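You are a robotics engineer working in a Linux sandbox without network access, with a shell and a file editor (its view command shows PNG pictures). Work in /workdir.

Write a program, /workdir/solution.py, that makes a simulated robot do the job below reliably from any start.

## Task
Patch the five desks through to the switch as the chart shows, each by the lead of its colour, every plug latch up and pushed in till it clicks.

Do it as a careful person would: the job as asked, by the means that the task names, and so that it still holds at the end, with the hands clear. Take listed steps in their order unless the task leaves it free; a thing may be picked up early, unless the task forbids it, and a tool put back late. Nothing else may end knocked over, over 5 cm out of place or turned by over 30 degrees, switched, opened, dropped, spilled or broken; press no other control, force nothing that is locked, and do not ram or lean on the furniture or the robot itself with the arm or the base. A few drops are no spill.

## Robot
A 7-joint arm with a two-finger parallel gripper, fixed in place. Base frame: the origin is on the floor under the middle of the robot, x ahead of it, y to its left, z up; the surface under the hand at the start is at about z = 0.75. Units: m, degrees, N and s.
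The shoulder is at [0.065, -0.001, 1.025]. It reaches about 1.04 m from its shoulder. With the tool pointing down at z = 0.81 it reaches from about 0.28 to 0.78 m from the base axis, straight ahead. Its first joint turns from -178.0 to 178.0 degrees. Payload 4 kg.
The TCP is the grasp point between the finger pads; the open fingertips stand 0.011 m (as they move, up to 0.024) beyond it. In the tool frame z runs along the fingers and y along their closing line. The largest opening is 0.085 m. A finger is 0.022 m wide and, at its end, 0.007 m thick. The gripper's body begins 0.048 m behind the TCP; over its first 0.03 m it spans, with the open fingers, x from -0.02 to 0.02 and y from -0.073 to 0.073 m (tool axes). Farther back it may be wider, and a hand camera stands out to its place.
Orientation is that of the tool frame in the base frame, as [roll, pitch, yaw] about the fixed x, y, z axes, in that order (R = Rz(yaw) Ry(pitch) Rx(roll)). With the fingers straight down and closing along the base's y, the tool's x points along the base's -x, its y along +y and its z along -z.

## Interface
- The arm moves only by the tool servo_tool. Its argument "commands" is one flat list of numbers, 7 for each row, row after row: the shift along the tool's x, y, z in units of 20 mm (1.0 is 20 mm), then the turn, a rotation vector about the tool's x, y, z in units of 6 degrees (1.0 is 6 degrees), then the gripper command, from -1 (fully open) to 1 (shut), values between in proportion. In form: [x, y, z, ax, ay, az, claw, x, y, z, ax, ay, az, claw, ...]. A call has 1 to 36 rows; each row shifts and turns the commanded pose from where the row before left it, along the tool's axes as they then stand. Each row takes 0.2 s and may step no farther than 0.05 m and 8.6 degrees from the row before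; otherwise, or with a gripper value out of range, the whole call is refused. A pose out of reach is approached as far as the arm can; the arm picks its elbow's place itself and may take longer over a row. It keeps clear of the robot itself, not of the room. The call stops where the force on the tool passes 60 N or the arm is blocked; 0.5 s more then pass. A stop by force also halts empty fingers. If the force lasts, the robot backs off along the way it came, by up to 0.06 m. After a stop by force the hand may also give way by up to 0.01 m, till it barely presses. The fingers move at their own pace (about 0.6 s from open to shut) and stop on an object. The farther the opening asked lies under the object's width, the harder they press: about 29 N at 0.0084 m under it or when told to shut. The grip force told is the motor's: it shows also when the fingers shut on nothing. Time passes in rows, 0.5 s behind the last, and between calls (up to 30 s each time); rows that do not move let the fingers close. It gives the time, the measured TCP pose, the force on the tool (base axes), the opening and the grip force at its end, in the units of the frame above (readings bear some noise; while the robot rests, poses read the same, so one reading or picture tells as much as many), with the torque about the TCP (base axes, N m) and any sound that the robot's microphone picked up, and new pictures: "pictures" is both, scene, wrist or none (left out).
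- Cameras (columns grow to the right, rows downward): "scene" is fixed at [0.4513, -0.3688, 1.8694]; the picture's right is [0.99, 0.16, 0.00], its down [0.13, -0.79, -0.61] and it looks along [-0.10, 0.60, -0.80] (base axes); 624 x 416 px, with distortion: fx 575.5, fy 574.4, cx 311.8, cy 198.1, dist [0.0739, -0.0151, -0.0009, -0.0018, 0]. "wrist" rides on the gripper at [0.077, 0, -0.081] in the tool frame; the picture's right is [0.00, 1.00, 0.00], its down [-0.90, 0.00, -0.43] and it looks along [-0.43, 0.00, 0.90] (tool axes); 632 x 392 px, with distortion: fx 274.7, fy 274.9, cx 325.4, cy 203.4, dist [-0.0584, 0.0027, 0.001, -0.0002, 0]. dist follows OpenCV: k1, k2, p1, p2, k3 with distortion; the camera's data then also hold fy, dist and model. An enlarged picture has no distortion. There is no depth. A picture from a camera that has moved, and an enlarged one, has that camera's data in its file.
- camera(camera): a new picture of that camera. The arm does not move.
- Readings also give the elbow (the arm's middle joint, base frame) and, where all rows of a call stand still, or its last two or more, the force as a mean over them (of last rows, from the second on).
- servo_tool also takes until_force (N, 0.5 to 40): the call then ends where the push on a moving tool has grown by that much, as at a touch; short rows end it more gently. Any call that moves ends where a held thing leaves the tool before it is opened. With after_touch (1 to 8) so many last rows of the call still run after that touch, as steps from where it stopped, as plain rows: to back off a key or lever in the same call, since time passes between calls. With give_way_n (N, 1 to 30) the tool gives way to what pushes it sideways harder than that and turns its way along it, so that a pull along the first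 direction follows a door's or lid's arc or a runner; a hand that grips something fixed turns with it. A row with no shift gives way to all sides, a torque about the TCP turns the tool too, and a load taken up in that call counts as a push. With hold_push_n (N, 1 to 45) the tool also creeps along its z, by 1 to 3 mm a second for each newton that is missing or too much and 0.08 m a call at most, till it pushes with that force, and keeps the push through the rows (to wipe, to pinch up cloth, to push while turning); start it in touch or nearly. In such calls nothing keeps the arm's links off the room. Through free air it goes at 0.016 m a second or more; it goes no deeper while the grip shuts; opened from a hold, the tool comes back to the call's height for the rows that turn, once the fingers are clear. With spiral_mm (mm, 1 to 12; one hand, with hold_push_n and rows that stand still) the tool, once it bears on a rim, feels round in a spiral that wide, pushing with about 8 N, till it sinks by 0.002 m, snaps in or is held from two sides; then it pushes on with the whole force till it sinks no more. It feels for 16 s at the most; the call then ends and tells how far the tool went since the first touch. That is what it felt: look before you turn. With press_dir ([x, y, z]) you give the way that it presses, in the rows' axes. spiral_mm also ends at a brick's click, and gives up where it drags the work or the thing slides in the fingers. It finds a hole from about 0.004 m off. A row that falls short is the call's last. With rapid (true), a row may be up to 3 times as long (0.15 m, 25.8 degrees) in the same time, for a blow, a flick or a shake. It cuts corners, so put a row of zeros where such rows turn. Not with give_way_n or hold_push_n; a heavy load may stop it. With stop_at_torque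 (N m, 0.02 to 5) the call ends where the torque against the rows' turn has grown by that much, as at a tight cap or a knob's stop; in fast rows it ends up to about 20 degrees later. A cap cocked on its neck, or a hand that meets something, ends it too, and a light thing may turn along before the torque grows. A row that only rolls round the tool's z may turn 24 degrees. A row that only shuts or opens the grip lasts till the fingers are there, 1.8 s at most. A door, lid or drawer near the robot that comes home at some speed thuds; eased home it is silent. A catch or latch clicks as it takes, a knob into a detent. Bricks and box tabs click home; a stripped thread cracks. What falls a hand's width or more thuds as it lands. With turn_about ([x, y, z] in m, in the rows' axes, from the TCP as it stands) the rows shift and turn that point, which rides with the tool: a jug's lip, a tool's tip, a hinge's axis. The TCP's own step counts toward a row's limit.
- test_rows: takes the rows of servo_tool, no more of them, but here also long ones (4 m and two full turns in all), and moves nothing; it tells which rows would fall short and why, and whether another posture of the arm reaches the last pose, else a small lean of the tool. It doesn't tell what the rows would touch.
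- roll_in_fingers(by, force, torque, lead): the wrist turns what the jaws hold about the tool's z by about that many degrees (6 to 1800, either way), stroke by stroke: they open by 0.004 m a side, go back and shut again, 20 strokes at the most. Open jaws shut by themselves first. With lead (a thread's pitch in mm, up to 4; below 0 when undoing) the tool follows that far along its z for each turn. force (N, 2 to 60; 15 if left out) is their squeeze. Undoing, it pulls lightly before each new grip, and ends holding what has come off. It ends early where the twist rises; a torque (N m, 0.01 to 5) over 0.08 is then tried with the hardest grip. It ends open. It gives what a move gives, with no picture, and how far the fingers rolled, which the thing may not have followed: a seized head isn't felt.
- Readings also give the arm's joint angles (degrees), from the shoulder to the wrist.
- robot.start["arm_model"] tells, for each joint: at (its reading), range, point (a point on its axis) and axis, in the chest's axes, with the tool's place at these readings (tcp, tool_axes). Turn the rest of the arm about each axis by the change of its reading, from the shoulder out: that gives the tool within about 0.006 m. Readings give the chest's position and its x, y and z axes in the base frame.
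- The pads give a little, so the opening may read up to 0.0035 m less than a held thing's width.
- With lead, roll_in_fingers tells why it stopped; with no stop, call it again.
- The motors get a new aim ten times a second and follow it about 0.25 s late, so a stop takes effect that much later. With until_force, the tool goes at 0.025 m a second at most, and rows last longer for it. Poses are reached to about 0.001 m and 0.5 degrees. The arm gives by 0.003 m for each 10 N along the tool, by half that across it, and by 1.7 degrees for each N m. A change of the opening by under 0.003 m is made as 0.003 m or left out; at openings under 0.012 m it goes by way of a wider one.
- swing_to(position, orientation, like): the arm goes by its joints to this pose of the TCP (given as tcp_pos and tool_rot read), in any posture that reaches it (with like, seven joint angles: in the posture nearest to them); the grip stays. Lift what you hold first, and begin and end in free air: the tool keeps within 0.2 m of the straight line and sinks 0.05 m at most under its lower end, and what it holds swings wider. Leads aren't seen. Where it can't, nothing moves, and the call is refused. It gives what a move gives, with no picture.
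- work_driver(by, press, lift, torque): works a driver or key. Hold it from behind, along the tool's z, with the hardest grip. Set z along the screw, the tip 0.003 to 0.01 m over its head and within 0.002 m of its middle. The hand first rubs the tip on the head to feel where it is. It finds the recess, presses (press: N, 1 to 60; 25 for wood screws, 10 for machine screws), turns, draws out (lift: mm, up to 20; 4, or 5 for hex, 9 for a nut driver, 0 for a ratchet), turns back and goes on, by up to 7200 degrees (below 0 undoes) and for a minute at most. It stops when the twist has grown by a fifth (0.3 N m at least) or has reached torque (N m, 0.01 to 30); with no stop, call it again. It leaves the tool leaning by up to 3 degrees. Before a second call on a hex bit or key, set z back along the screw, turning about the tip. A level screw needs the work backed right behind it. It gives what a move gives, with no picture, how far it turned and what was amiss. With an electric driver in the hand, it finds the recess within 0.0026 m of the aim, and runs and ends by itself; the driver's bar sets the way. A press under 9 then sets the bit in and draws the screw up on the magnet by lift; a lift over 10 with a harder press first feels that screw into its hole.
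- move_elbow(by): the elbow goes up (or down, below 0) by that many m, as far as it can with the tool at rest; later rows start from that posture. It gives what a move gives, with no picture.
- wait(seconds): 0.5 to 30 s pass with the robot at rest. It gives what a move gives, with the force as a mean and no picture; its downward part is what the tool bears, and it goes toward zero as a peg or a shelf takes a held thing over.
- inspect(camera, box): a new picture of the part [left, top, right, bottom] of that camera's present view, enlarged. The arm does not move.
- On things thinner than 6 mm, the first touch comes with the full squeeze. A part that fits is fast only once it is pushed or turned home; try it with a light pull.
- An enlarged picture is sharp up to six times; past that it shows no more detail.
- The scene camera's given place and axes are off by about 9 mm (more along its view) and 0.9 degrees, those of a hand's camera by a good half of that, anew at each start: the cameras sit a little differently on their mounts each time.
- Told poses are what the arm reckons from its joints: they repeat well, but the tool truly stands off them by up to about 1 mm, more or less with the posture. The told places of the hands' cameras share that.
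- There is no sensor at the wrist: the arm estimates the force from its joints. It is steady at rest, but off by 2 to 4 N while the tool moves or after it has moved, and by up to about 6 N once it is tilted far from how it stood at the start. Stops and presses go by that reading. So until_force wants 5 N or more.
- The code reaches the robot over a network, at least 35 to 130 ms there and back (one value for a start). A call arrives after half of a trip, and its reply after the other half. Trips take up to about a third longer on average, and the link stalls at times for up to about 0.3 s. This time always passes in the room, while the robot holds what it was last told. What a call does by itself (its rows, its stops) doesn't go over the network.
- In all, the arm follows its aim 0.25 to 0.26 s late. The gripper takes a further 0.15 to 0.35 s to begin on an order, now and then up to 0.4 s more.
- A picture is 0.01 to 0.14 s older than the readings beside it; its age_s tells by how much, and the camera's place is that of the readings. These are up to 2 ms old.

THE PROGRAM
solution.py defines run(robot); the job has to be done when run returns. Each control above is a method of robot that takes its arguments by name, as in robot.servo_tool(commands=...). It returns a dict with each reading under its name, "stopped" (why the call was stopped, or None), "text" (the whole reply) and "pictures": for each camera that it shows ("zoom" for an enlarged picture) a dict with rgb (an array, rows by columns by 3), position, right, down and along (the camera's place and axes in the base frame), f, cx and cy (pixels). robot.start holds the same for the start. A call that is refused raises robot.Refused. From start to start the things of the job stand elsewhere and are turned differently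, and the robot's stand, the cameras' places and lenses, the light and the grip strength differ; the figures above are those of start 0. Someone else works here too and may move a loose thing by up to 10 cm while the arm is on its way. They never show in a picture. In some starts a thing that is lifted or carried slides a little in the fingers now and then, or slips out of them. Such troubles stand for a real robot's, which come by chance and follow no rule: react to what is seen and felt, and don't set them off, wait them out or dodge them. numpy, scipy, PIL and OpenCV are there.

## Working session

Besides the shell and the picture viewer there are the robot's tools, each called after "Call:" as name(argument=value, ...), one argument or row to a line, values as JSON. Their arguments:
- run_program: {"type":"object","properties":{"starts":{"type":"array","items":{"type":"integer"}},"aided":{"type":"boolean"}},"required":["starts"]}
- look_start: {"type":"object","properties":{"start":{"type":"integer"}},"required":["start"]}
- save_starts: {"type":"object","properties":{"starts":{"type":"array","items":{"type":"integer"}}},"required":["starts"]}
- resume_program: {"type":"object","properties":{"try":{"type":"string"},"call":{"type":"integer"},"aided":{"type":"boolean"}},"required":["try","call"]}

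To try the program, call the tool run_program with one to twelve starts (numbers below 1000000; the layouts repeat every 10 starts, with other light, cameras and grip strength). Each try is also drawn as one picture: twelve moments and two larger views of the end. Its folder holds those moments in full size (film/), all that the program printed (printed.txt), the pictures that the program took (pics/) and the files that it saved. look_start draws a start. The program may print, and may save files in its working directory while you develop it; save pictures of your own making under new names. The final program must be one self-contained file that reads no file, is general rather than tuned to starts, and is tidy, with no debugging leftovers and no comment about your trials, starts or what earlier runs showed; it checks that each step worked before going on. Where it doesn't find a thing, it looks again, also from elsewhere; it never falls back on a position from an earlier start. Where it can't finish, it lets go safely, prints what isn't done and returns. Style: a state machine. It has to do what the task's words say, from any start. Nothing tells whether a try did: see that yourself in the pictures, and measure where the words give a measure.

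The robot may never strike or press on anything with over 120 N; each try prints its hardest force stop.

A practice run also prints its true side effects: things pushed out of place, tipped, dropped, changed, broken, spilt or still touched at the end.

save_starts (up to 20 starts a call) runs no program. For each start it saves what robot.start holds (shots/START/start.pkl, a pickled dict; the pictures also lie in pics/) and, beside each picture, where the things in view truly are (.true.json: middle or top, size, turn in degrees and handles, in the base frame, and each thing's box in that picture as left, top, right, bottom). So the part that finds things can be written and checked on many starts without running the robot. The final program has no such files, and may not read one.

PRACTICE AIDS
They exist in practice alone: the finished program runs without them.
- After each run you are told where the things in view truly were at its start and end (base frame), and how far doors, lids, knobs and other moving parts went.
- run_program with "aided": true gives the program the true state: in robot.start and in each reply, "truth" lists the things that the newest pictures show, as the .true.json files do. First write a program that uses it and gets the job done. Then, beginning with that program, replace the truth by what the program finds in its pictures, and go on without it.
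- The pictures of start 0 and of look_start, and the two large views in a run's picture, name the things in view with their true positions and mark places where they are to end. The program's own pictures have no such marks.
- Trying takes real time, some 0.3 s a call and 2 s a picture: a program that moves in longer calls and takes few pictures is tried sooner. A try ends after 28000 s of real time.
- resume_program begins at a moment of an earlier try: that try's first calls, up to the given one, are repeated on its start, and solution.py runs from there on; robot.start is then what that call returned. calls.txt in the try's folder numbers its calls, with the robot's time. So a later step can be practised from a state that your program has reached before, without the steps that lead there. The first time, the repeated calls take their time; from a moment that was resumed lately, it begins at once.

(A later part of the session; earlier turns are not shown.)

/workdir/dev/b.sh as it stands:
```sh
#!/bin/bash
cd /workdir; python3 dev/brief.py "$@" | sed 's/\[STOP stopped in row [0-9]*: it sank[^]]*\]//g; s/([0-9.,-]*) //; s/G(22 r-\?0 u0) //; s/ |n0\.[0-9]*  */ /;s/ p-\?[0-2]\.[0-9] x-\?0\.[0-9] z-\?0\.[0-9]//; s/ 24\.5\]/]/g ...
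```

```bash
cd /workdir && W=150 dev/b.sh 025_start120 025_start125 025_start129
```

```text
===== 025_start120
 SHORT SHORT [shunt 2 [-86.3 334.8 ] [-95.5 477.3  26.7] 0 19 [-99.3 207.8 -57.3 209.8]] [shunt 0 [ -25.5 -286.4  ] [-203.3 -516.1  ] -28 0 [-120.  -2
81 ora>012; 107 ora>6; 136 gre>010; 163 gre>3; 194 red>009 D; 223 red>4 -35 cov LOW OK
250 yel>2; 278 yel>007 75 s0.76 ROLL15 None >PICK
280 TOW yel>007 75 s0.76 tow [-167.4 -203.] PULL [-220.5 -395.9] 28 g3.7
296 yel>007 75 s0.76 t90
303 TOW yel>007 75 s0.76 tow [-168.1 -209.3] PULL [-161.7 -349.2] 37 g3.7
318 yel>007 83 s0.00 ROLL-120 None t90 >PICK
320 TOW yel>007 83 s0.00 tow [-202.8 -220.8] PULL [-256.6 -305.1] 9 g3.9
335 yel>007 100 cov None >PICK
337 TOW yel>007 100 tow [-131.9 -148.6] PULL [-126.3 -348.5] 38
346 yel>007 100 cov None >PICK
348 TOW yel>007 100 tow [-191.2 -225.4] PULL [-250.9 -373.9] 10 g3.2
363 yel>007 105 cov None >PICK
365 TOW yel>007 105 tow [-201.4 -263.7] PULL [-230.2 -338.4] 4 h3 g1.6
377 yel>007 105 cov None >PICK
379 TOW yel>007 105 tow [-195.9 -265.1] PULL [-248.2 -325.5] -3 g3.7
394 yel>007 105 s0.79 cov None >PICK
396 TOW yel>007 105 s0.79 tow [-130.5 -149.7] PULL [-148.2 -328.8] 26 h5 g3.7
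411 yel>007 100 cov G(22 r0 u42) LOW [held back [-94.6  35.7  99.9] [-0.5 -4.2 -3.6]] [held back [-123.2   19.9  133.4] [ 1.8 -5.8 -5.2]] [held back [
436 yel>007 145 ROLL-36 G(22 r-24 u0) t78 |a0.64 p8.3 x0.5 z1.0 k0.0 t81 m9 P17 P24! S-0.1k2.0
466 blu>1 D; 497 TOW blu>008 -136 s0.00 tow [-281. -76.3] PULL [ -64.2 -219.9] -15 g3.2
513 TOW blu>008 154 s0.00 tow [-279.3 -163.5] PULL [ -87.6 -308.] 13 g0.0
525 TOW blu>008 157 s0.00 tow [-285. -142.2] PULL [ -87.4 -311.1] 10 g0.0
537 TOW blu>008 154 s0.00 tow [-296.9 -124.1] PULL [ -71.2 -253.1] 21 h4 g0.0
549 TOW blu>008 -156 s0.00 tow [-257.7 -108.3] PULL [ -61.6 -278.9] -13 h4 g0.0 CHECKS [time 1473.3 calls 577 rounds 29]
===== 025_start125
 [shunt 3 [-192.2  415.4  ] [-175.5  526.1   26.8] -4 22 [-163.4  254.4 -193.2  258.7]] [shunt 0 [ -41.1 -309.6  ] [ -97.1 -503.   ] -15 0 [-105.9 -23
80 blu>1; 106 blu>008; 135 red>009 -90 None >PICK
137 red>4; 164 red>009 -40 G(22 r13 u0) |a0.53 p-6.0 x0.1 z0.4 k0.0 m6 P17 P24 P31! S-0.1k2.0
195 yel>2 D; 223 yel>007 145 h3 |a0.48 p-0.3 x1.5 z8.2 k0.0 t94 m-6 >ENTER m4 P17 P24 P31! S0.2k2.0
256 gre>010 -95 G(19 r0 u0) D OK [shunt 4 [-254.1  401.7  ] [-251.6  516.4   25.7] 0 7 [-249.2  248.  -267.2  258. ]] h-1 [heard thud [1.1, 0.0, -1.6]
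298 TOW gre>3 -155 tow [-254.8 294.4] SWING [-218.9 258.3] -25 g3.5
315 gre>3; 357 TOW ora>012 -179 s0.00 tow None CHECKS [time 1078.9 calls 415 rounds 29]
===== 025_start129
 [shunt 0 [ -26.8 -266.4  ] [-110.4 -513.7  ] -18 0 [ -54.  -245.2  -94.4 -253.4]] [shunt 4 [-255.2  348.   ] [-269.8  461.8  ] 0 0 [-256.8  195.2 -21
67 blu>1 60 |a0.57 p-8.4 x0.6 z4.5 k0.0 NONOSE t90 m0 sp1 >ALIGN |a0.54 p-9.9 x1.1 z8.3 k0.0 NONOSE t82 >SET_DO
93 blu>1 20 D |a0.50 p-7.7 x0.6 z3.3 k0.0 NONOSE t90 m0 sp1 >ALIGN |a0.56 p-8.1 x1.6 z9.3 k0.0 t83 m5 P17 P24 P31 P38 S-14.7k2.0(s0.58) >REGRIP >RELEA
148 gre>010; 175 gre>3; 205 blu>1 15 |a0.47 p-9.1 x0.6 z4.3 k0.0 NONOSE t90 m1 sp1 >ALIGN |a0.67 p8.7 x-0.9 z-4.3 k0.0 NOJACK m-0  sp8 P17! S-0.2k2.0
238 blu>008 L; 265 red>009 D; 293 red>4 L; 320 yel>2 D; 348 yel>007 90 cov G(22 r-0 u18) LOW |a0.64 p2.1 x1.0 z5.7 k0.0 t90 m-7 >ENTER m8 P17 P24! S-0.9k2.0
378 ora>012 -100 G(19 r0 u42) D OK
408 TOW ora>6 -178 s0.00 tow [-277.7 60.1] PULL [ -68. -125.4] -27 g3.3
424 TOW ora>6 -166 s0.00 tow [-284.9 -28.6] PULL [-67.3 147.6] 14 g3.0
439 TOW ora>6 -140 tow [-299.6 77.2] SWING [-227.4 -30.6] 25 g3.7
455 ora>6 -125 ROLL120 t89 g11.8 >TURN_O [turn 90 [-60.0]]
479 ora>6 -85 ROLL60 G(22 r45 u0) t90 h-2 g0.0
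494 TOW ora>6 -80 tow [-138.2 -230.2] SWING [-174.2 -230.3] 0 g8.9
507 ora>6 -80 ROLL63 G(22 r45 u0) t90 h-2 g0.0
522 ora>6 -65 ROLL58 G(22 r45 u0) t90 h-2 g0.0
536 TOW ora>6 -60 tow [ -98.4 -209.7] SWING [-134.4 -209.8] 0 g8.1
549 ora>6 -60 ROLL60 G(22 r45 u0) t90 h-2 g0.0
564 ora>6 -55 ROLL59 G(22 r45 u0) t90 h-2 g0.0
578 ora>6 -50 ROLL60 G(22 r45 u0) t90 h-2 g0.0
592 TOW ora>6 -50 tow None
596 ora>6 -50 ROLL60 G(22 r45 u0) t90 h-2 g0.0 CHECKS [time 1574.5 calls 626 rounds 29]
```

```bash
cd /workdir && W=150 dev/b.sh 025_start121 025_start122 025_start123 025_start124 025_start126 025_start127 025_start128 025_start130 025_start132; grep -n -A8 "shunt 4" runs/025_start125/notes.txt | cut -c1-220; cat dev/t17.py; cat dev/calls.py; cat dev/t20.py
```

```text
===== 025_start121
 SHORT SHORT [shunt 4 [-201.3  279.4  ] [-156.   479.1   26.7] 0 17 [-236.2  222.9 -196.2  214.9]] [shunt 0 [-228.4 -237.2  ] [-267.2 -405.   ] 7 0 [-
54 gre>010; 79 red>009 -45 G(22 r8 u0) OK
106 red>4 -35 LOW F[-0.6, -1.3, 4.6] OK
131 gre>3; 160 yel>2 105 G(19 r0 u0) h5 OK
188 yel>007; 216 blu>1 135 cov G(22 r0 u24) OK
245 blu>008; 273 ora>012 -65 G(19 r0 u24) D OK
302 TOW ora>6 -75 tow [-300. 61.] SWING [-223.2 -40.5] 0 g3.5
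319 ora>6 -60 |a0.66 p3.5 x0.2 z-0.3 k0.0 m8 P17! CHECKS [time 939.4 calls 366 rounds 14]
===== 025_start122
 [shunt 0 [ -99.7 -393.3  ] [-270.  -498.5  ] -21 0 [-120.6 -276.5  -97.1 -287.8]] [shunt 1 [-170.7 -367.4  ] [-257.5 -474.5  ] -16 0 [-226.  -200.3 -
77 ora>012; 105 ora>6; 134 red>009 D; 162 gre>010 -65 None >PICK
164 gre>3; 190 red>4 30 None >PICK
192 TOW red>4 30 tow [-87. 108.8] PULL [-186.3 97.3] 15 g4.1
208 red>4 45 G(22 r-0 u48) g3.6
222 red>4 45 cov G(22 r0 u42) LOW OK
249 gre>010 25 ROLL14 None >PICK
251 TOW gre>010 25 tow [-62.2 86.1] PULL [-118. 108.] -1 g6.4
267 gre>010 30 ROLL16 G(22 r4 u0) LOW OK
295 blu>1 145 G(19 r0 u0) OK
324 yel>2; 350 blu>008 110 G(19 r0 u0) LOW OK
377 yel>007 100 cov G(22 r0 u48) t85 g4.1
390 yel>007 110 LOW |a0.64 p6.5 x0.6 z0.8 k0.0 m8 P17! CHECKS [time 972.6 calls 435 rounds 19]
===== 025_start123
 SHORT SHORT [shunt 3 [-130.5  313.1  ] [-234.5  519.    25.5] 16 6 [-144.4  262.  -185.3  252.3]] [shunt 1 [-135.1 -293.8  ] [-183.4 -520.3  ] -16 0 
81 ora>012; 109 ora>6; 138 yel>2; 164 yel>007; 193 red>009; 220 red>4 -40 h22
230 TOW red>4 -40 tow [-120.3 300.2] PULL [-159.1 310.1] 12 g3.6
246 red>4; 278 gre>010 -25 None >PICK
280 TOW gre>010 -25 tow [-204.1 368.6] PULL [-214.9 488.1] -7 g4.0
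296 blu>1; 325 blu>008; 354 gre>010 -45 G(22 r0 u12) OK
381 TOW gre>3 -80 tow [-301.8 168.8] SWING [-276.4 194.3] 50 g3.6
398 TOW gre>3 -75 tow [-298. 125.3] SWING [-246.8 23.6] 0 g4.0
414 gre>3 -50 |a0.80 p4.5 x0.4 z0.2 k0.0 m10 P17! CHECKS [time 1195.7 calls 463 rounds 20]
===== 025_start124
 [shunt 2 [-106.3  383.3  ] [-116.2  525.3   26.3] 0 13 [-109.2  253.5  -69.2  259.5]] [shunt 4 [-243.3  267.3  ] [-262.5  471.2  ] 0 0 [-217.6  205.2
67 gre>010 -65 |a0.57 p-5.0 x0.1 z-0.7 k0.0 m10 P17! S-0.0k2.0
93 gre>3; 122 blu>1; 148 blu>008; 177 red>009 -35 D |a0.67 p-6.3 x-0.3 z-1.1 k0.0 m1  sp8 P17 P24! S0.0k2.0
208 red>4 L; 234 yel>2; 260 yel>007 90 cov LOW OK
290 ora>012; 316 TOW ora>6 -116 s0.00 tow [-286.9 114.1] PULL [-77. 230.5] 5 g3.2
332 TOW ora>6 -87 s0.00 tow [-279.6 148.9] PULL [-39.6 293.1] -2 h4 g0.0
344 TOW ora>6 -86 s0.00 tow [-281.6 134.1] PULL [-57.3 301.7] 2 g2.7
359 ora>6 -130 |a0.62 k0.0 m7 P17 P24! CHECKS [time 1050.1 calls 409 rounds 17]
===== 025_start126
 SHORT [shunt 1 [-213.8 -305.   ] [-184.1 -505.5  ] 0 0 [-244.4 -240.  -202.4 -234. ]] [shunt 2 [-121.   281.4  ] [-93.6 389.8 ] -9 0 [-93.1 116.4 -52
65 ora>012; 91 gre>010 -40 h4 OK [shunt 0 [ -78.6 -332.4  ] [ -94.6 -443.9  ] 0 0 [ -73.3 -172.8  -31.3 -178.8]]
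130 ora>6 -40 LOW OK [shunt 2 [-146.3  329.5  ] [-264.9  526.7  ] 8 0 [-168.7  269.8 -132.8  301.2]] h-1
169 gre>3 -35 h4 OK
198 yel>2 130 G(22 r-13 u0) g15.2 D OK
229 yel>007 L; 258 red>009; 284 red>4 15 s0.79 cov G(22 r0 u48) g8.4
297 red>4 L; 324 blu>1; 350 TOW blu>008 -175 tow [-297.4 -151.7] SWING [-233.7 -189.7] -25 g3.6
367 blu>008 175 SHORT SHORT SHORT SHORT SHORT SHORT >SET_DO SHORT SHORT
393 blu>008 150 h4 |a0.59 k0.0 m0  sp8 P17! CHECKS [time 1118.3 calls 443 rounds 19]
===== 025_start127
 SHORT SHORT SHORT [shunt 4 [-211.4  400.3   26.3] [-209.8  455.    26.8] 0 27 [-257.7  195.8 -215.7  189.8]] [shunt 1 [-275.4 -331.4  ] [-255.7 -409.
92 gre>010; 119 gre>3; 148 red>4; 176 red>009 20 None >PICK
178 TOW red>009 20 tow [-32.8 30.1] SWING [-134.6 -20.9] 0 g3.5
195 red>009 80 |a0.71 p6.2 x0.2 z0.3 k0.0 m7 P17 P24! S-0.3k2.0
225 yel>2; 254 yel>007 85 s0.66 t90
261 TOW yel>007 80 s0.65 tow [-184.3 -189.5] PULL [-144.4 -385.5] 48 g3.5
277 yel>007; 306 blu>1; 334 blu>008; 362 ora>012 -60 G(19 r0 u0) D OK
392 ora>6 -134 s0.00 t1 >PICK
394 TOW ora>6 -134 s0.00 tow [-134.9 56.3] PULL [-27.1 3.7] -5 g2.7 [unhook [-27.1   3.7  95.3] [-4.5  0.2 -4.8]] SHORT
416 TOW ora>6 -141 s0.00 tow [-300. 40.2] PULL [-100.9 -184.3] -37 g2.7
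432 ora>6 -155 ROLL120 t91 >TURN_O [turn 180 [-60.0]]
456 ora>6 -55 t81
463 ora>6 5 ROLL120 t81 >PUT_BA
482 TOW ora>6 10 tow None
486 ora>6 10 ROLL120 t66 h8
496 TOW ora>6 10 tow None
500 ora>6 15 ROLL-120 t67 h6 >TURN_O [turn 180 [-60.0, 60.0]]
523 ora>6 -25 |a0.64 p-4.8 x0.2 z0.9 k0.0 m11 P17! CHECKS [time 1585.0 calls 571 rounds 28]
===== 025_start128
 [shunt 4 [-239.9  350.1  ] [-237.4  464.9  ] 0 0 [-223.4  198.  -265.4  198. ]] [shunt 1 [-265.7 -291.9  ] [-242.4 -402.5  ] 9 0 [-195.1 -134.  -236.
80 gre>010; 106 red>4; 132 gre>3 -40 t92 h4 LOW |a0.66 p-3.6 x0.2 z0.6 k0.0 t92 m2  sp7 P17 P24 P31! S-0.7k2.0
162 red>009 55 None >PICK
164 TOW red>009 55 tow [-29.7 -23.6] SWING [-131.8 26.8] 0 g3.2
181 red>009 85 G(22 r-8 u0) LOW OK
211 yel>2 120 D |a0.58 p-5.4 x-0.0 z-0.5 k0.0 NONOSE m0  sp7 P17 P24! S-0.6k2.0
242 yel>007 135 LOW |a0.61 k0.0 t91 m9 P17! S-0.7k2.0
267 blu>1 150 G(22 r0 u48) OK
296 blu>008 165 t90 |a0.63 p-1.4 x-0.2 z-1.0 k0.0 t90 m8 P17 P24! S-0.5k2.0
325 ora>012 -65 None >PICK
327 SHU ora>012 -65 [shunt 4 [-232.9  428.2  ] [-245.9  515.3   26.2] 7 11 [-306.1  257.8 -291.   249.5]]
340 ora>012 -60 G(22 r-0 u42) |a0.63 p1.2 x0.9 z2.5 k0.0 t90 m-0  sp6 P17 P24! S0.4k2.0
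370 TOW ora>6 -113 s0.00 tow [-291.5 117.8] PULL [-78.6 228.6] 1 g3.2
386 TOW ora>6 -68 s0.00 tow [-289.6 159.3] PULL [-68.5 296.1] -13 h5 g0.0
398 TOW ora>6 -81 s0.00 tow [-283.3 143.] PULL [-33.1 308.6] -3 g3.2 SHORT
414 TOW ora>6 -120 tow [-232.8 235.1] SWING [-220.2 247.9] -25 g3.6
430 ora>6 -140 |a0.64 k0.0 t90 m8 P17 P24! CHECKS [time 1239.9 calls 479 rounds 21]
===== 025_start130
 [shunt 2 [-84.1 335.9 ] [-96.5 478.   26.7] 0 18 [-100.2  207.7  -58.2  209.7]] [shunt 0 [ -26.3 -286.9  ] [-204.9 -514.1  ] -28 0 [-120.4 -260.6  -8
80 ora>012; 106 ora>6; 135 gre>010; 163 gre>3; 192 red>009 D; 220 red>4 -30 cov LOW OK
247 yel>2 110 |a0.58 k0.0 m6 P17! S-2.1k2.0(s0.67) >REGRIP >PUSH P17 P24 P31 P38 [unhook [-19.9 -92.6  53.9] [-0.9 -0.8  0.3]] S-2.5k2.0(s0.67)
292 yel>007 75 s0.75 t90
299 yel>007 80 s0.72 ROLL120 None t90 >PICK
301 TOW yel>007 80 s0.72 tow [-192.7 -181.7] PULL [-136.4 -435.5] 56 g4.1
317 yel>007 145 cov G(22 r0 u30) LOW [held back [-72.8  23.3 100. ] [-0.3 -3.9 -1. ]] [held back [-97.7  19.3 132.1] [ 1.8 -3.7 -2.3]] [held back [-11
342 yel>007 120 ROLL18 cov G(19 r-13 u24) t85 LOW |a0.63 p5.3 x1.0 z4.4 k0.0 t86 m-4 >ENTER m8 P17! S-0.8k2.0
372 blu>1 145 G(22 r0 u36) D |a0.66 p1.0 x0.7 z2.3 k0.0 t90 m-2 >ENTER m6 P17 P24! S-0.2k2.0
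405 TOW blu>008 -141 s0.00 tow [-282.3 -59.3] PULL [ -63.2 -233.6] -15 g3.2
421 TOW blu>008 -165 tow [-302.6 -159.3] SWING [-200.6 -235.4] 50 g3.2
437 blu>008 -115 |a0.75 k0.0 m7 P17! CHECKS [time 1290.7 calls 485 rounds 20]
===== 025_start132
 [shunt 0 [ -99.6 -393.3  ] [-270.6 -497.2  ] -21 0 [-121.2 -275.2  -94.7 -289.9]] [shunt 1 [-163.8 -360.1  ] [-253.8 -473.2  ] -16 0 [-181.  -210.4 -
50 ora>012; 76 ora>6; 106 red>009 D; 134 gre>010 -65 None >PICK
136 gre>3; 163 red>4 30 None >PICK
165 TOW red>4 30 tow [-86.8 109.4] PULL [-185. 90.5] 19 g3.5
181 gre>010 -5 None >PICK
183 TOW gre>010 -5 tow [-47.5 122.2] PULL [-127.1 130.] 36 g3.2
198 red>4 L; 225 gre>010 110 F[0.8, 0.9, 5.2] OK
254 yel>2 95 |a0.54 k0.0 m7 P17 P24! S-1.5k2.0(s0.60) >REGRIP >PUSH P17 P24 P31 P38 S-2.1k2.0(s0.62) [shunt 1 [-227.9 -447.4  ] [-233.7 -501.8  ] 0 0 
307 blu>1 140 G(22 r0 u18) |a0.50 p-19.4 x0.8 z6.1 k0.0 t88 >SET_DO [shunt 1 [-123.9 -248.2  ] [-198.2 -464.7  ] -24 0 [-288.6 -204.6 -101.4 -208.1]] 
342 blu>1 135 t88 h4 D F[1.0, 0.1, 4.9] |a0.65 p0.5 x0.3 z3.0 k0.0 t88 m2  sp9 P17 P24! S-0.2k2.0
373 yel>007; 402 TOW blu>008 -133 s0.00 tow [-284.4 -85.7] PULL [ -60.4 -217.8] -14 g3.2
418 TOW blu>008 -150 tow [-299.9 -146.2] SWING [-210.9 -209.9] 25 g3.5
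434 TOW blu>008 -125 tow [-291.9 -195.1] SWING [-228.4 -233.3] 0 g2.7 [heard thud [1.9, 1.0, 1.6]]
450 TOW blu>008 -130 tow [-289.8 -162.1] SWING [-238.9 -187.6] 25 g2.7
466 TOW blu>008 -140 tow [-285.7 -140.2] SWING [-234.9 -191.2] 25 g2.7
482 TOW blu>008 -140 tow [-249.7 -139.6] SWING [-198.8 -165.1] 25 g3.2
498 blu>008 -100 ROLL-120 t89 g12.0 >TURN_O [turn -90 [60.0]]
522 blu>008 175 t76 |a0.61 p8.0 x1.3 z4.9 k0.0 NONOSE t77 m6 P17 P24 P31 P38 CHECKS [time 1596.0 calls 573 rounds 25]
16:    [67] shunt 4 [-236.3  296.4   24.5] [-270.2  435.    24.5] 6 0 [-269.6  162.8 -228.3  172.8]
17-    [72] touched -0.0010
18-    [75] SHUNT -> CHOOSE
19-    [80] order 1 2 0 3 4 [0.0, 7.2, 0.0, 0.0, 0.2] [0.0, 7.2, 0.0, 0.0, 0.2] [(0, set()), (1, set()), (2, set()), (3, set()), (4, set())]
20-[80] t=168 INSPECT blue lead in 1 P1(0.4685,-0.0009,0.7559 y55.0 p0.0 r0.0 s0.90)
21-    [82] near P1(0.4677,-0.0008,0.7561 y59.4 p0.3 r0.0 s0.79) notch -0.0000 covered False G(gap22 roll-0 run0)
22-        truth-est [ 0.5 -0.1 -0.1] yaw -0.4 tilt 90 q [ 28  33  35 105 156 -50  73]
23-    [85] touched -0.0007
24-    [87] shut 0.0139 [-0.0002  0.0001  0.0004]
--
136:    [285] shunt 4 [-254.1  401.7   24.5] [-251.6  516.4   25.7] 0 7 [-249.2  248.  -267.2  258. ]
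137-    [290] touched -0.0013
138-    [293] SHUNT -> CHOOSE
139-   [295] heard thud [1.1, 0.0, -1.6]
140-    [298] order 3 [6.0] [6.0] [(0, set()), (1, set()), (2, set()), (3, set()), (4, set())]
141-[298] t=763 TOW green lead in 3 P3(0.3750,0.3628,0.7559 y-155.0 p0.0 r0.0 s0.90)
142-    [298] tow [-254.8  294.4   24.5] SWING [-218.9  258.3   42.5] -25
143-    [305] touched -0.0006 shut 0.0035
144-    [315] order 3 [0.0] [0.0] [(0, set()), (1, set()), (2, set()), (3, set()), (4, set())]
# rectified overviews: RUN:k (k-th overview, negative from the end) ...
exec(open('/workdir/dev/lib.py').read())
ims=[]
for a in sys.argv[1:]:
    run,ks=a.split(':');P=pics(run);m,B,pal=cal(run)
    sel=[p for p in P if p['tag'] in('CHOOSE','RETIRE','CHECK','SORT') and p['pic']['f']<300]
    mid=(B[0].foot+B[1].foot)/2;A=B[0].axes
    g=grid(mid+UP*0.007,-A[:,1],np.arange(-0.66,0.66,0.0016),-A[:,0],np.arange(-0.05,0.40,0.0016))
    r=np.linalg.norm((g-SHOULDER)[...,:2],axis=-1)
    for k in ks.split(','):
        p=sel[int(k)] if abs(int(k))<20 else min(sel,key=lambda p:abs(p['n']-int(k)));im=bgr(View(p['pic'],m).sample(g)*1.25);im[np.abs(r-0.705)<0.001]=(255,0,255)
        ims.append(tagged(im,f"{run[-2:]}:{p['n']}"))
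mont(ims,2,825,282)
exec(open('/workdir/dev/lib.py').read())
L=log(sys.argv[1]);a,b=int(sys.argv[2]),int(sys.argv[3]);m,B,pal=cal(sys.argv[1]);A=B[0].axes;mid=(B[0].foot+B[1].foot)/2
for n,name,k,tag,r in L:
    if a<=n<=b and 'tcp_pos' in r:
        print(n,tag,name,len(k.get('commands',[]))//7,{x:(np.round(y,2).tolist()) for x,y in k.items() if x!='commands'},'t',r['time_s'],np.round((r['tcp_pos']-mid)@A*1e3,1),r['tool_rot'],'F',np.round(r['contact_force']@A,1),'T',r['torque'],'gap',r['finger_gap'],r['grip_force'],'q',r['joint angles'],r.get('heard') or '',(r['stopped'] or '')[:60])
# close looks: RUN:n,n ... (nearest INSPECT picture)
exec(open('/workdir/dev/lib.py').read())
ims=[]
for a in sys.argv[1:]:
    run,ks=a.split(':');P=pics(run);sel=[p for p in P if p['tag']=='INSPECT']
    for k in ks.split(','):
        p=min(sel,key=lambda p:abs(p['n']-int(k)-2));im=bgr(p['pic']['rgb']*1.15);h,w=im.shape[:2]
        ims.append(tagged(im[int(h*0.45):,w//2-int(h*0.22):w//2+int(h*0.22)],f"{run[-2:]}:{p['n']}"))
mont(ims,6,240,300)
```

```bash
cd /workdir && python3 dev/t17.py 025_start120:250,278,296,318,335,363,466,497,513,525 && python3 dev/calls.py 025_start120 280 295 | cut -c1-200
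```

```text
281 TOW servo_tool 8 {} t 669.7 [-166.9 -204.7  100.2] [179.9, -0.1, -60.3] F [-3.2 -0.8  1.3] T [0.39, -0.33, 0.01] gap 0.0221 0.0 q [-12.0, 56.6, -67.9, 92.9, -124.7, -70.2, 51.8]  
282 TOW servo_tool 1 {} t 670.7 [-166.7 -204.6  100.3] [179.9, -0.1, -60.3] F [-3.3 -0.7  1.1] T [0.39, -0.33, 0.01] gap 0.0168 0.1 q [-11.9, 56.5, -67.9, 92.9, -124.7, -70.2, 51.7]  
283 TOW servo_tool 1 {} t 671.5 [-166.9 -205.1  100.3] [179.9, -0.1, -60.3] F [-3.  -0.9  0.6] T [0.4, -0.29, 0.02] gap 0.0168 0.0 q [-12.0, 56.5, -67.9, 92.9, -124.7, -70.2, 51.9]  
284 TOW servo_tool 3 {} t 672.7 [-166.5 -205.3   64.4] [179.8, -0.1, -60.3] F [-1.6  2.2 -0.8] T [0.0, -0.49, 0.12] gap 0.0168 0.0 q [-11.3, 59.8, -66.0, 94.6, -121.0, -67.2, 49.5]  
285 TOW servo_tool 14 {'until_force': 7} t 675.9 [-167.1 -205.2   24.6] [179.8, -0.1, -60.3] F [-0.7 -0.3  2.2] T [0.01, -0.2, 0.16] gap 0.0168 0.1 q [-10.3, 62.9, -62.7, 96.1, -117.5, -63.1, 47.3]  s
286 TOW servo_tool 1 {} t 676.7 [-166.9 -205.4   24.6] [179.9, -0.1, -60.3] F [-0.4 -0.4  1.7] T [0.01, -0.19, 0.16] gap 0.0168 0.0 q [-10.3, 62.9, -62.7, 96.1, -117.4, -63.1, 47.3]  
287 TOW servo_tool 1 {} t 677.9 [-166.9 -205.5   25.7] [179.9, -0.1, -60.8] F [-0.2 -0.2 -0.5] T [-0.06, -0.2, 0.11] gap 0.0037 28.5 q [-10.3, 62.7, -62.6, 96.0, -117.6, -63.1, 46.9]  
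288 TOW servo_tool 4 {'until_force': 9} t 679.6 [-167.2 -203.1   42.6] [179.9, -0.1, -60.8] F [-0.6 -0.3 -2.9] T [0.02, -0.18, -0.03] gap 0.0037 29.1 q [-10.5, 61.2, -63.8, 95.8, -119.3, -64.5, 47.6] 
289 TOW servo_tool 22 {'until_force': 9} t 681.6 [-170.3 -222.    43.3] [-179.4, 0.5, -56.7] F [ 1.7  2.7 -0.2] T [0.28, -0.19, -0.03] gap 0.0037 29.0 q [-13.4, 61.7, -64.7, 95.5, -118.7, -64.4, 54.0]
290 TOW servo_tool 6 {'until_force': 6.0} t 683.6 [-168.9 -220.    24.9] [-179.5, 0.4, -56.3] F [0.8 0.3 0. ] T [0.38, -0.12, 0.11] gap 0.0037 29.2 q [-12.5, 63.3, -63.2, 95.9, -117.1, -62.8, 53.3]  s
291 TOW servo_tool 1 {} t 684.8 [-170.2 -220.7   24.7] [-179.5, 0.4, -56.3] F [-0.5 -0.2 -0.3] T [0.17, -0.16, 0.08] gap 0.0177 0.1 q [-12.7, 63.2, -63.2, 96.0, -117.0, -62.7, 53.3]  
292 CHOOSE servo_tool 5 {'until_force': 11} t 690.0 [-169.8 -221.   129.9] [-179.9, 0.4, -56.3] F [-0.6 -0.7 -1.6] T [0.16, -0.04, -0.01] gap 0.0177 0.1 q [-14.6, 54.7, -70.1, 90.3, -127.2, -73.3, 59.
293 CHOOSE servo_tool 13 {'until_force': 11} t 703.5 [-164.     1.1  349.6] [-179.9, -5.9, -134.6] F [-2.3 -0.5  0. ] T [0.36, -0.37, -0.03] gap 0.0177 0.0 q [20.4, 33.6, -55.7, 64.2, -155.0, -100.2, 
```

View /workdir/tmp/a.png

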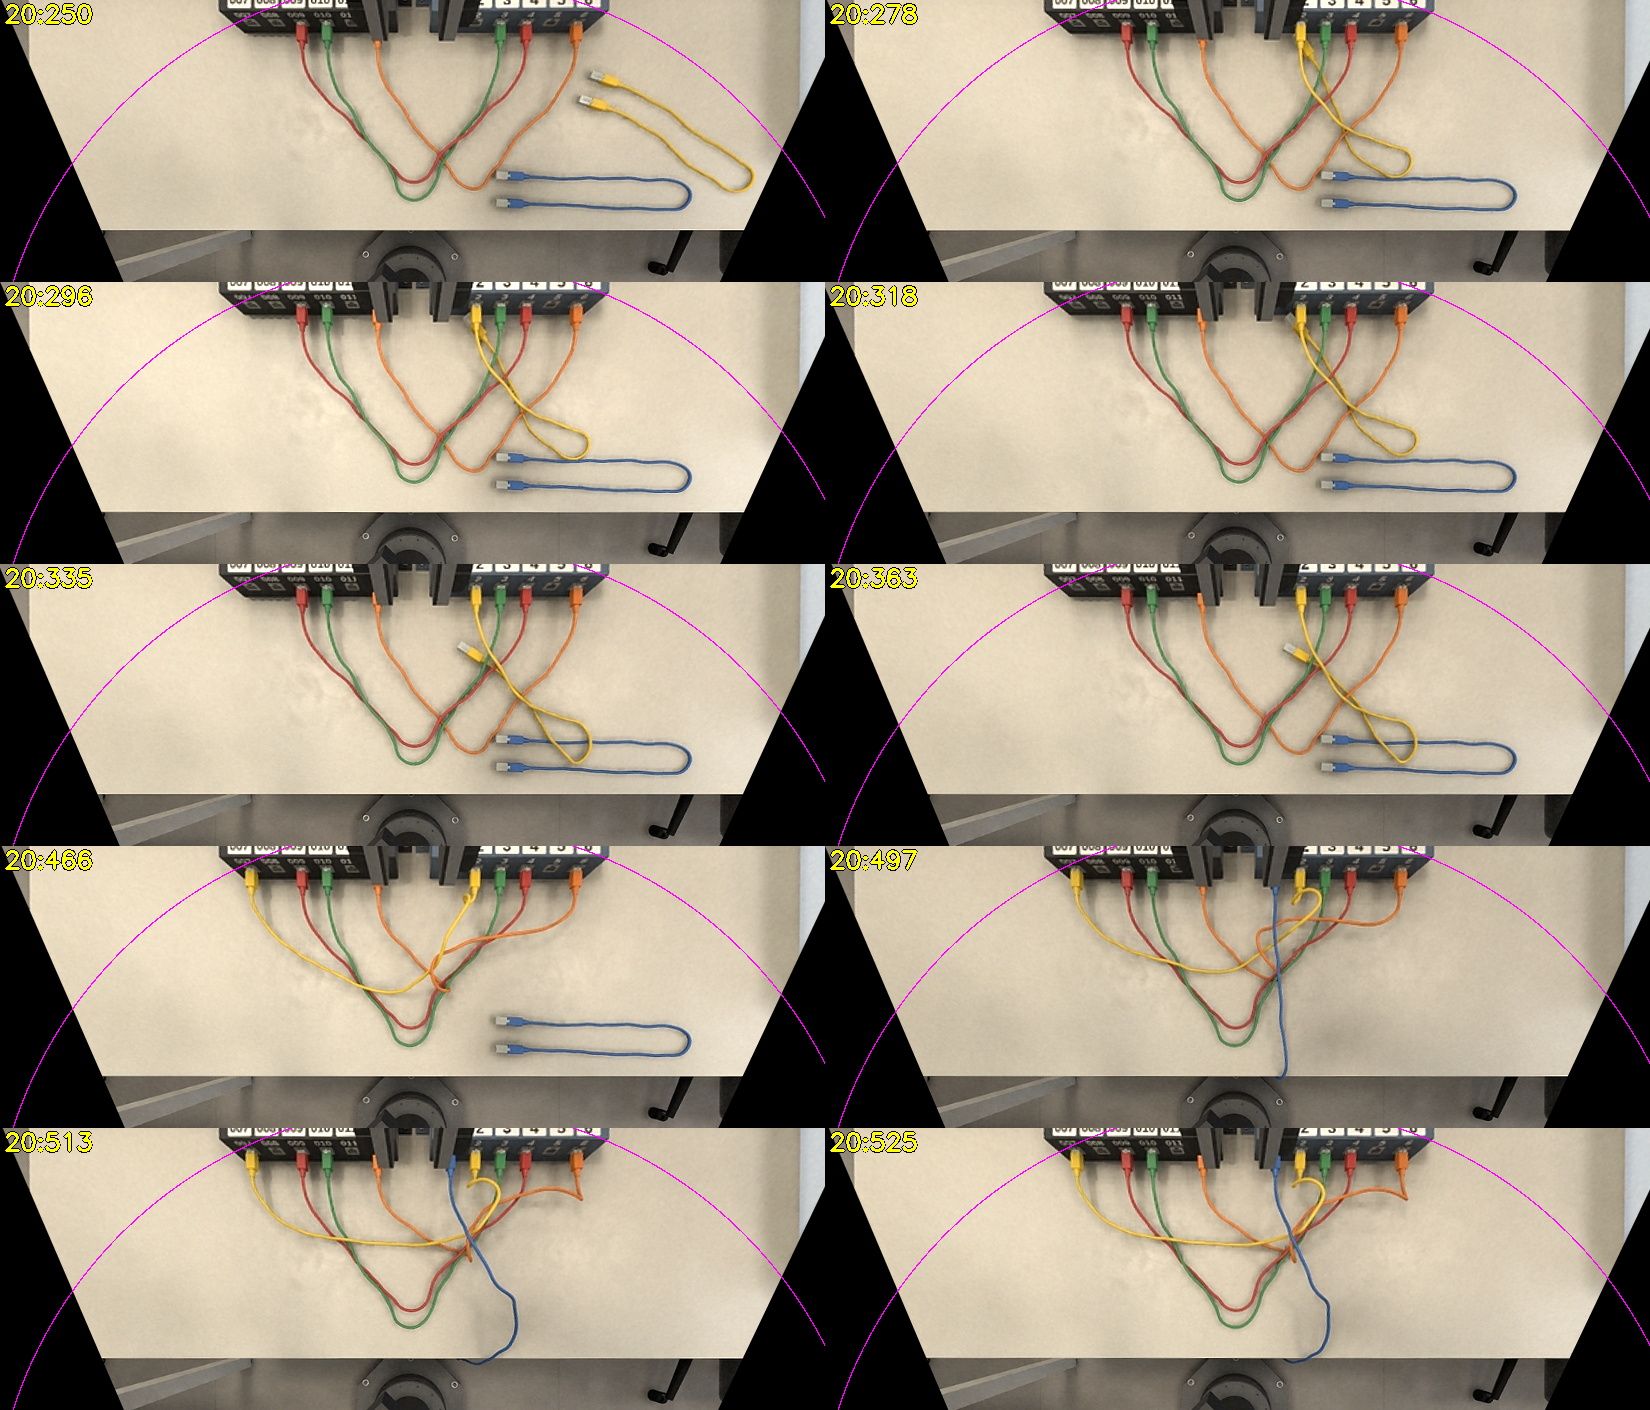

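```bash
cd /workdir && python3 dev/t17.py 025_start125:256,285,298 025_start127:362,392,416 025_start129:378,408,424,439 && python3 dev/calls.py 025_start125 289 295 | cut -c1-170; grep -h -B12 "detour \[" runs/025_start1{20,21,25,27,29,30,32}/notes.txt | grep -E "detour \[|INSPECT" | cut -c1-60 | paste - - | cut -c1-130
```

```text
289 SHUNT servo_tool 3 {} t 722.5 [-253.7  406.1   64.4] [180.0, 0.0, 178.6] F [ 0.2  1.  -2.4] T [-0.38, 0.14, 0.1] gap 0.0 20.5 q [72.5, 55.5, 37.8, 70.3, 146.2, -65.0,
290 SHUNT servo_tool 14 {'until_force': 7} t 725.9 [-253.9  405.9   23.2] [-179.9, 0.0, 178.6] F [ 0.4 -0.6 -1.7] T [-0.25, 0.15, 0.2] gap 0.0 21.0 q [72.1, 58.8, 36.7, 7
291 SHUNT servo_tool 14 {'until_force': 9} t 731.9 [-251.2  510.7   24.4] [-179.8, 4.8, 178.6] F [ 1.2 -0.  -0.6] T [-0.23, 0.06, 0.11] gap 0.0 20.9 q [74.2, 69.1, 40.2, 
292 SHUNT servo_tool 6 {'until_force': 11} t 734.3 [-251.4  510.8   64.5] [-179.8, 4.8, 178.6] F [ 1.7  2.5 -1.9] T [-0.72, 0.3, -0.08] gap 0.0 21.1 q [74.1, 66.5, 41.2, 
293 SHUNT servo_tool 1 {} t 735.5 [-251.5  510.8   64.3] [-179.8, 4.8, 178.6] F [ 1.8  2.7 -2. ] T [-0.74, 0.3, -0.09] gap 0.022 0.1 q [74.1, 66.5, 41.2, 44.4, 145.7, -75
294 CHOOSE servo_tool 4 {'until_force': 11} t 739.2 [-251.   510.7  130.3] [-179.8, 4.8, 178.6] F [ 2.1  0.1 -3. ] T [-0.17, 0.4, 0.09] gap 0.022 0.1 q [73.0, 63.2, 42.6,
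295 CHOOSE servo_tool 17 {'until_force': 11} t 762.7 [-164.5   -0.2  348.8] [180.0, -6.1, -179.6] F [ 1.1 -0.  -1.6] T [-0.18, 0.12, -0.09] gap 0.022 0.0 q [37.5, 26.6, 4
[194] t=451 INSPECT red lead in 009 P2(0.2954,0.5641,0.7556 	    [202] detour [-57, 205] [-34, 26]
[466] t=1154 INSPECT blue lead in 1 P1(0.4333,0.1792,0.7556 	    [474] detour [-353, -175] [-367, 45]
[273] t=667 INSPECT orange lead in 012 P4(0.2173,0.4988,0.75	    [283] detour [-255, 227] [-362, 82]
[195] t=472 INSPECT yellow lead in 2 P0(0.6052,-0.1503,0.755	    [203] detour [-60, -231] [-30, 27]
[256] t=642 INSPECT green lead in 010 P3(0.4932,0.3293,0.755	    [265] detour [-192, 244] [-150, 28]
[362] t=943 INSPECT orange lead in 012 P4(0.0798,0.5331,0.75	    [371] detour [-230, 184] [-378, -29]
[93] t=209 INSPECT blue lead in 1 P1(0.5785,0.0273,0.7560 y2	    [101] detour [-64, -101] [-19, -12]
[265] t=594 INSPECT red lead in 009 P2(0.6151,0.3692,0.7560 	    [273] detour [-26, 293] [-18, 33]
[320] t=734 INSPECT yellow lead in 2 P0(0.6102,-0.1648,0.756	    [328] detour [-53, -243] [-69, 56]
[378] t=885 INSPECT orange lead in 012 P4(0.4130,0.2816,0.75	    [388] detour [-275, 195] [-349, -54]
[192] t=456 INSPECT red lead in 009 P2(0.2944,0.5651,0.7559 	    [200] detour [-57, 206] [-34, 27]
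[372] t=940 INSPECT blue lead in 1 P1(0.4151,0.1604,0.7559 y	    [381] detour [-352, -177] [-368, 83]
[106] t=248 INSPECT red lead in 009 P2(0.3724,0.4690,0.7559 	    [114] detour [-67, 132] [-24, 42]
[342] t=867 INSPECT blue lead in 1 P1(0.5256,0.1722,0.7559 y	    [350] detour [-294, -201] [-368, -37]
```

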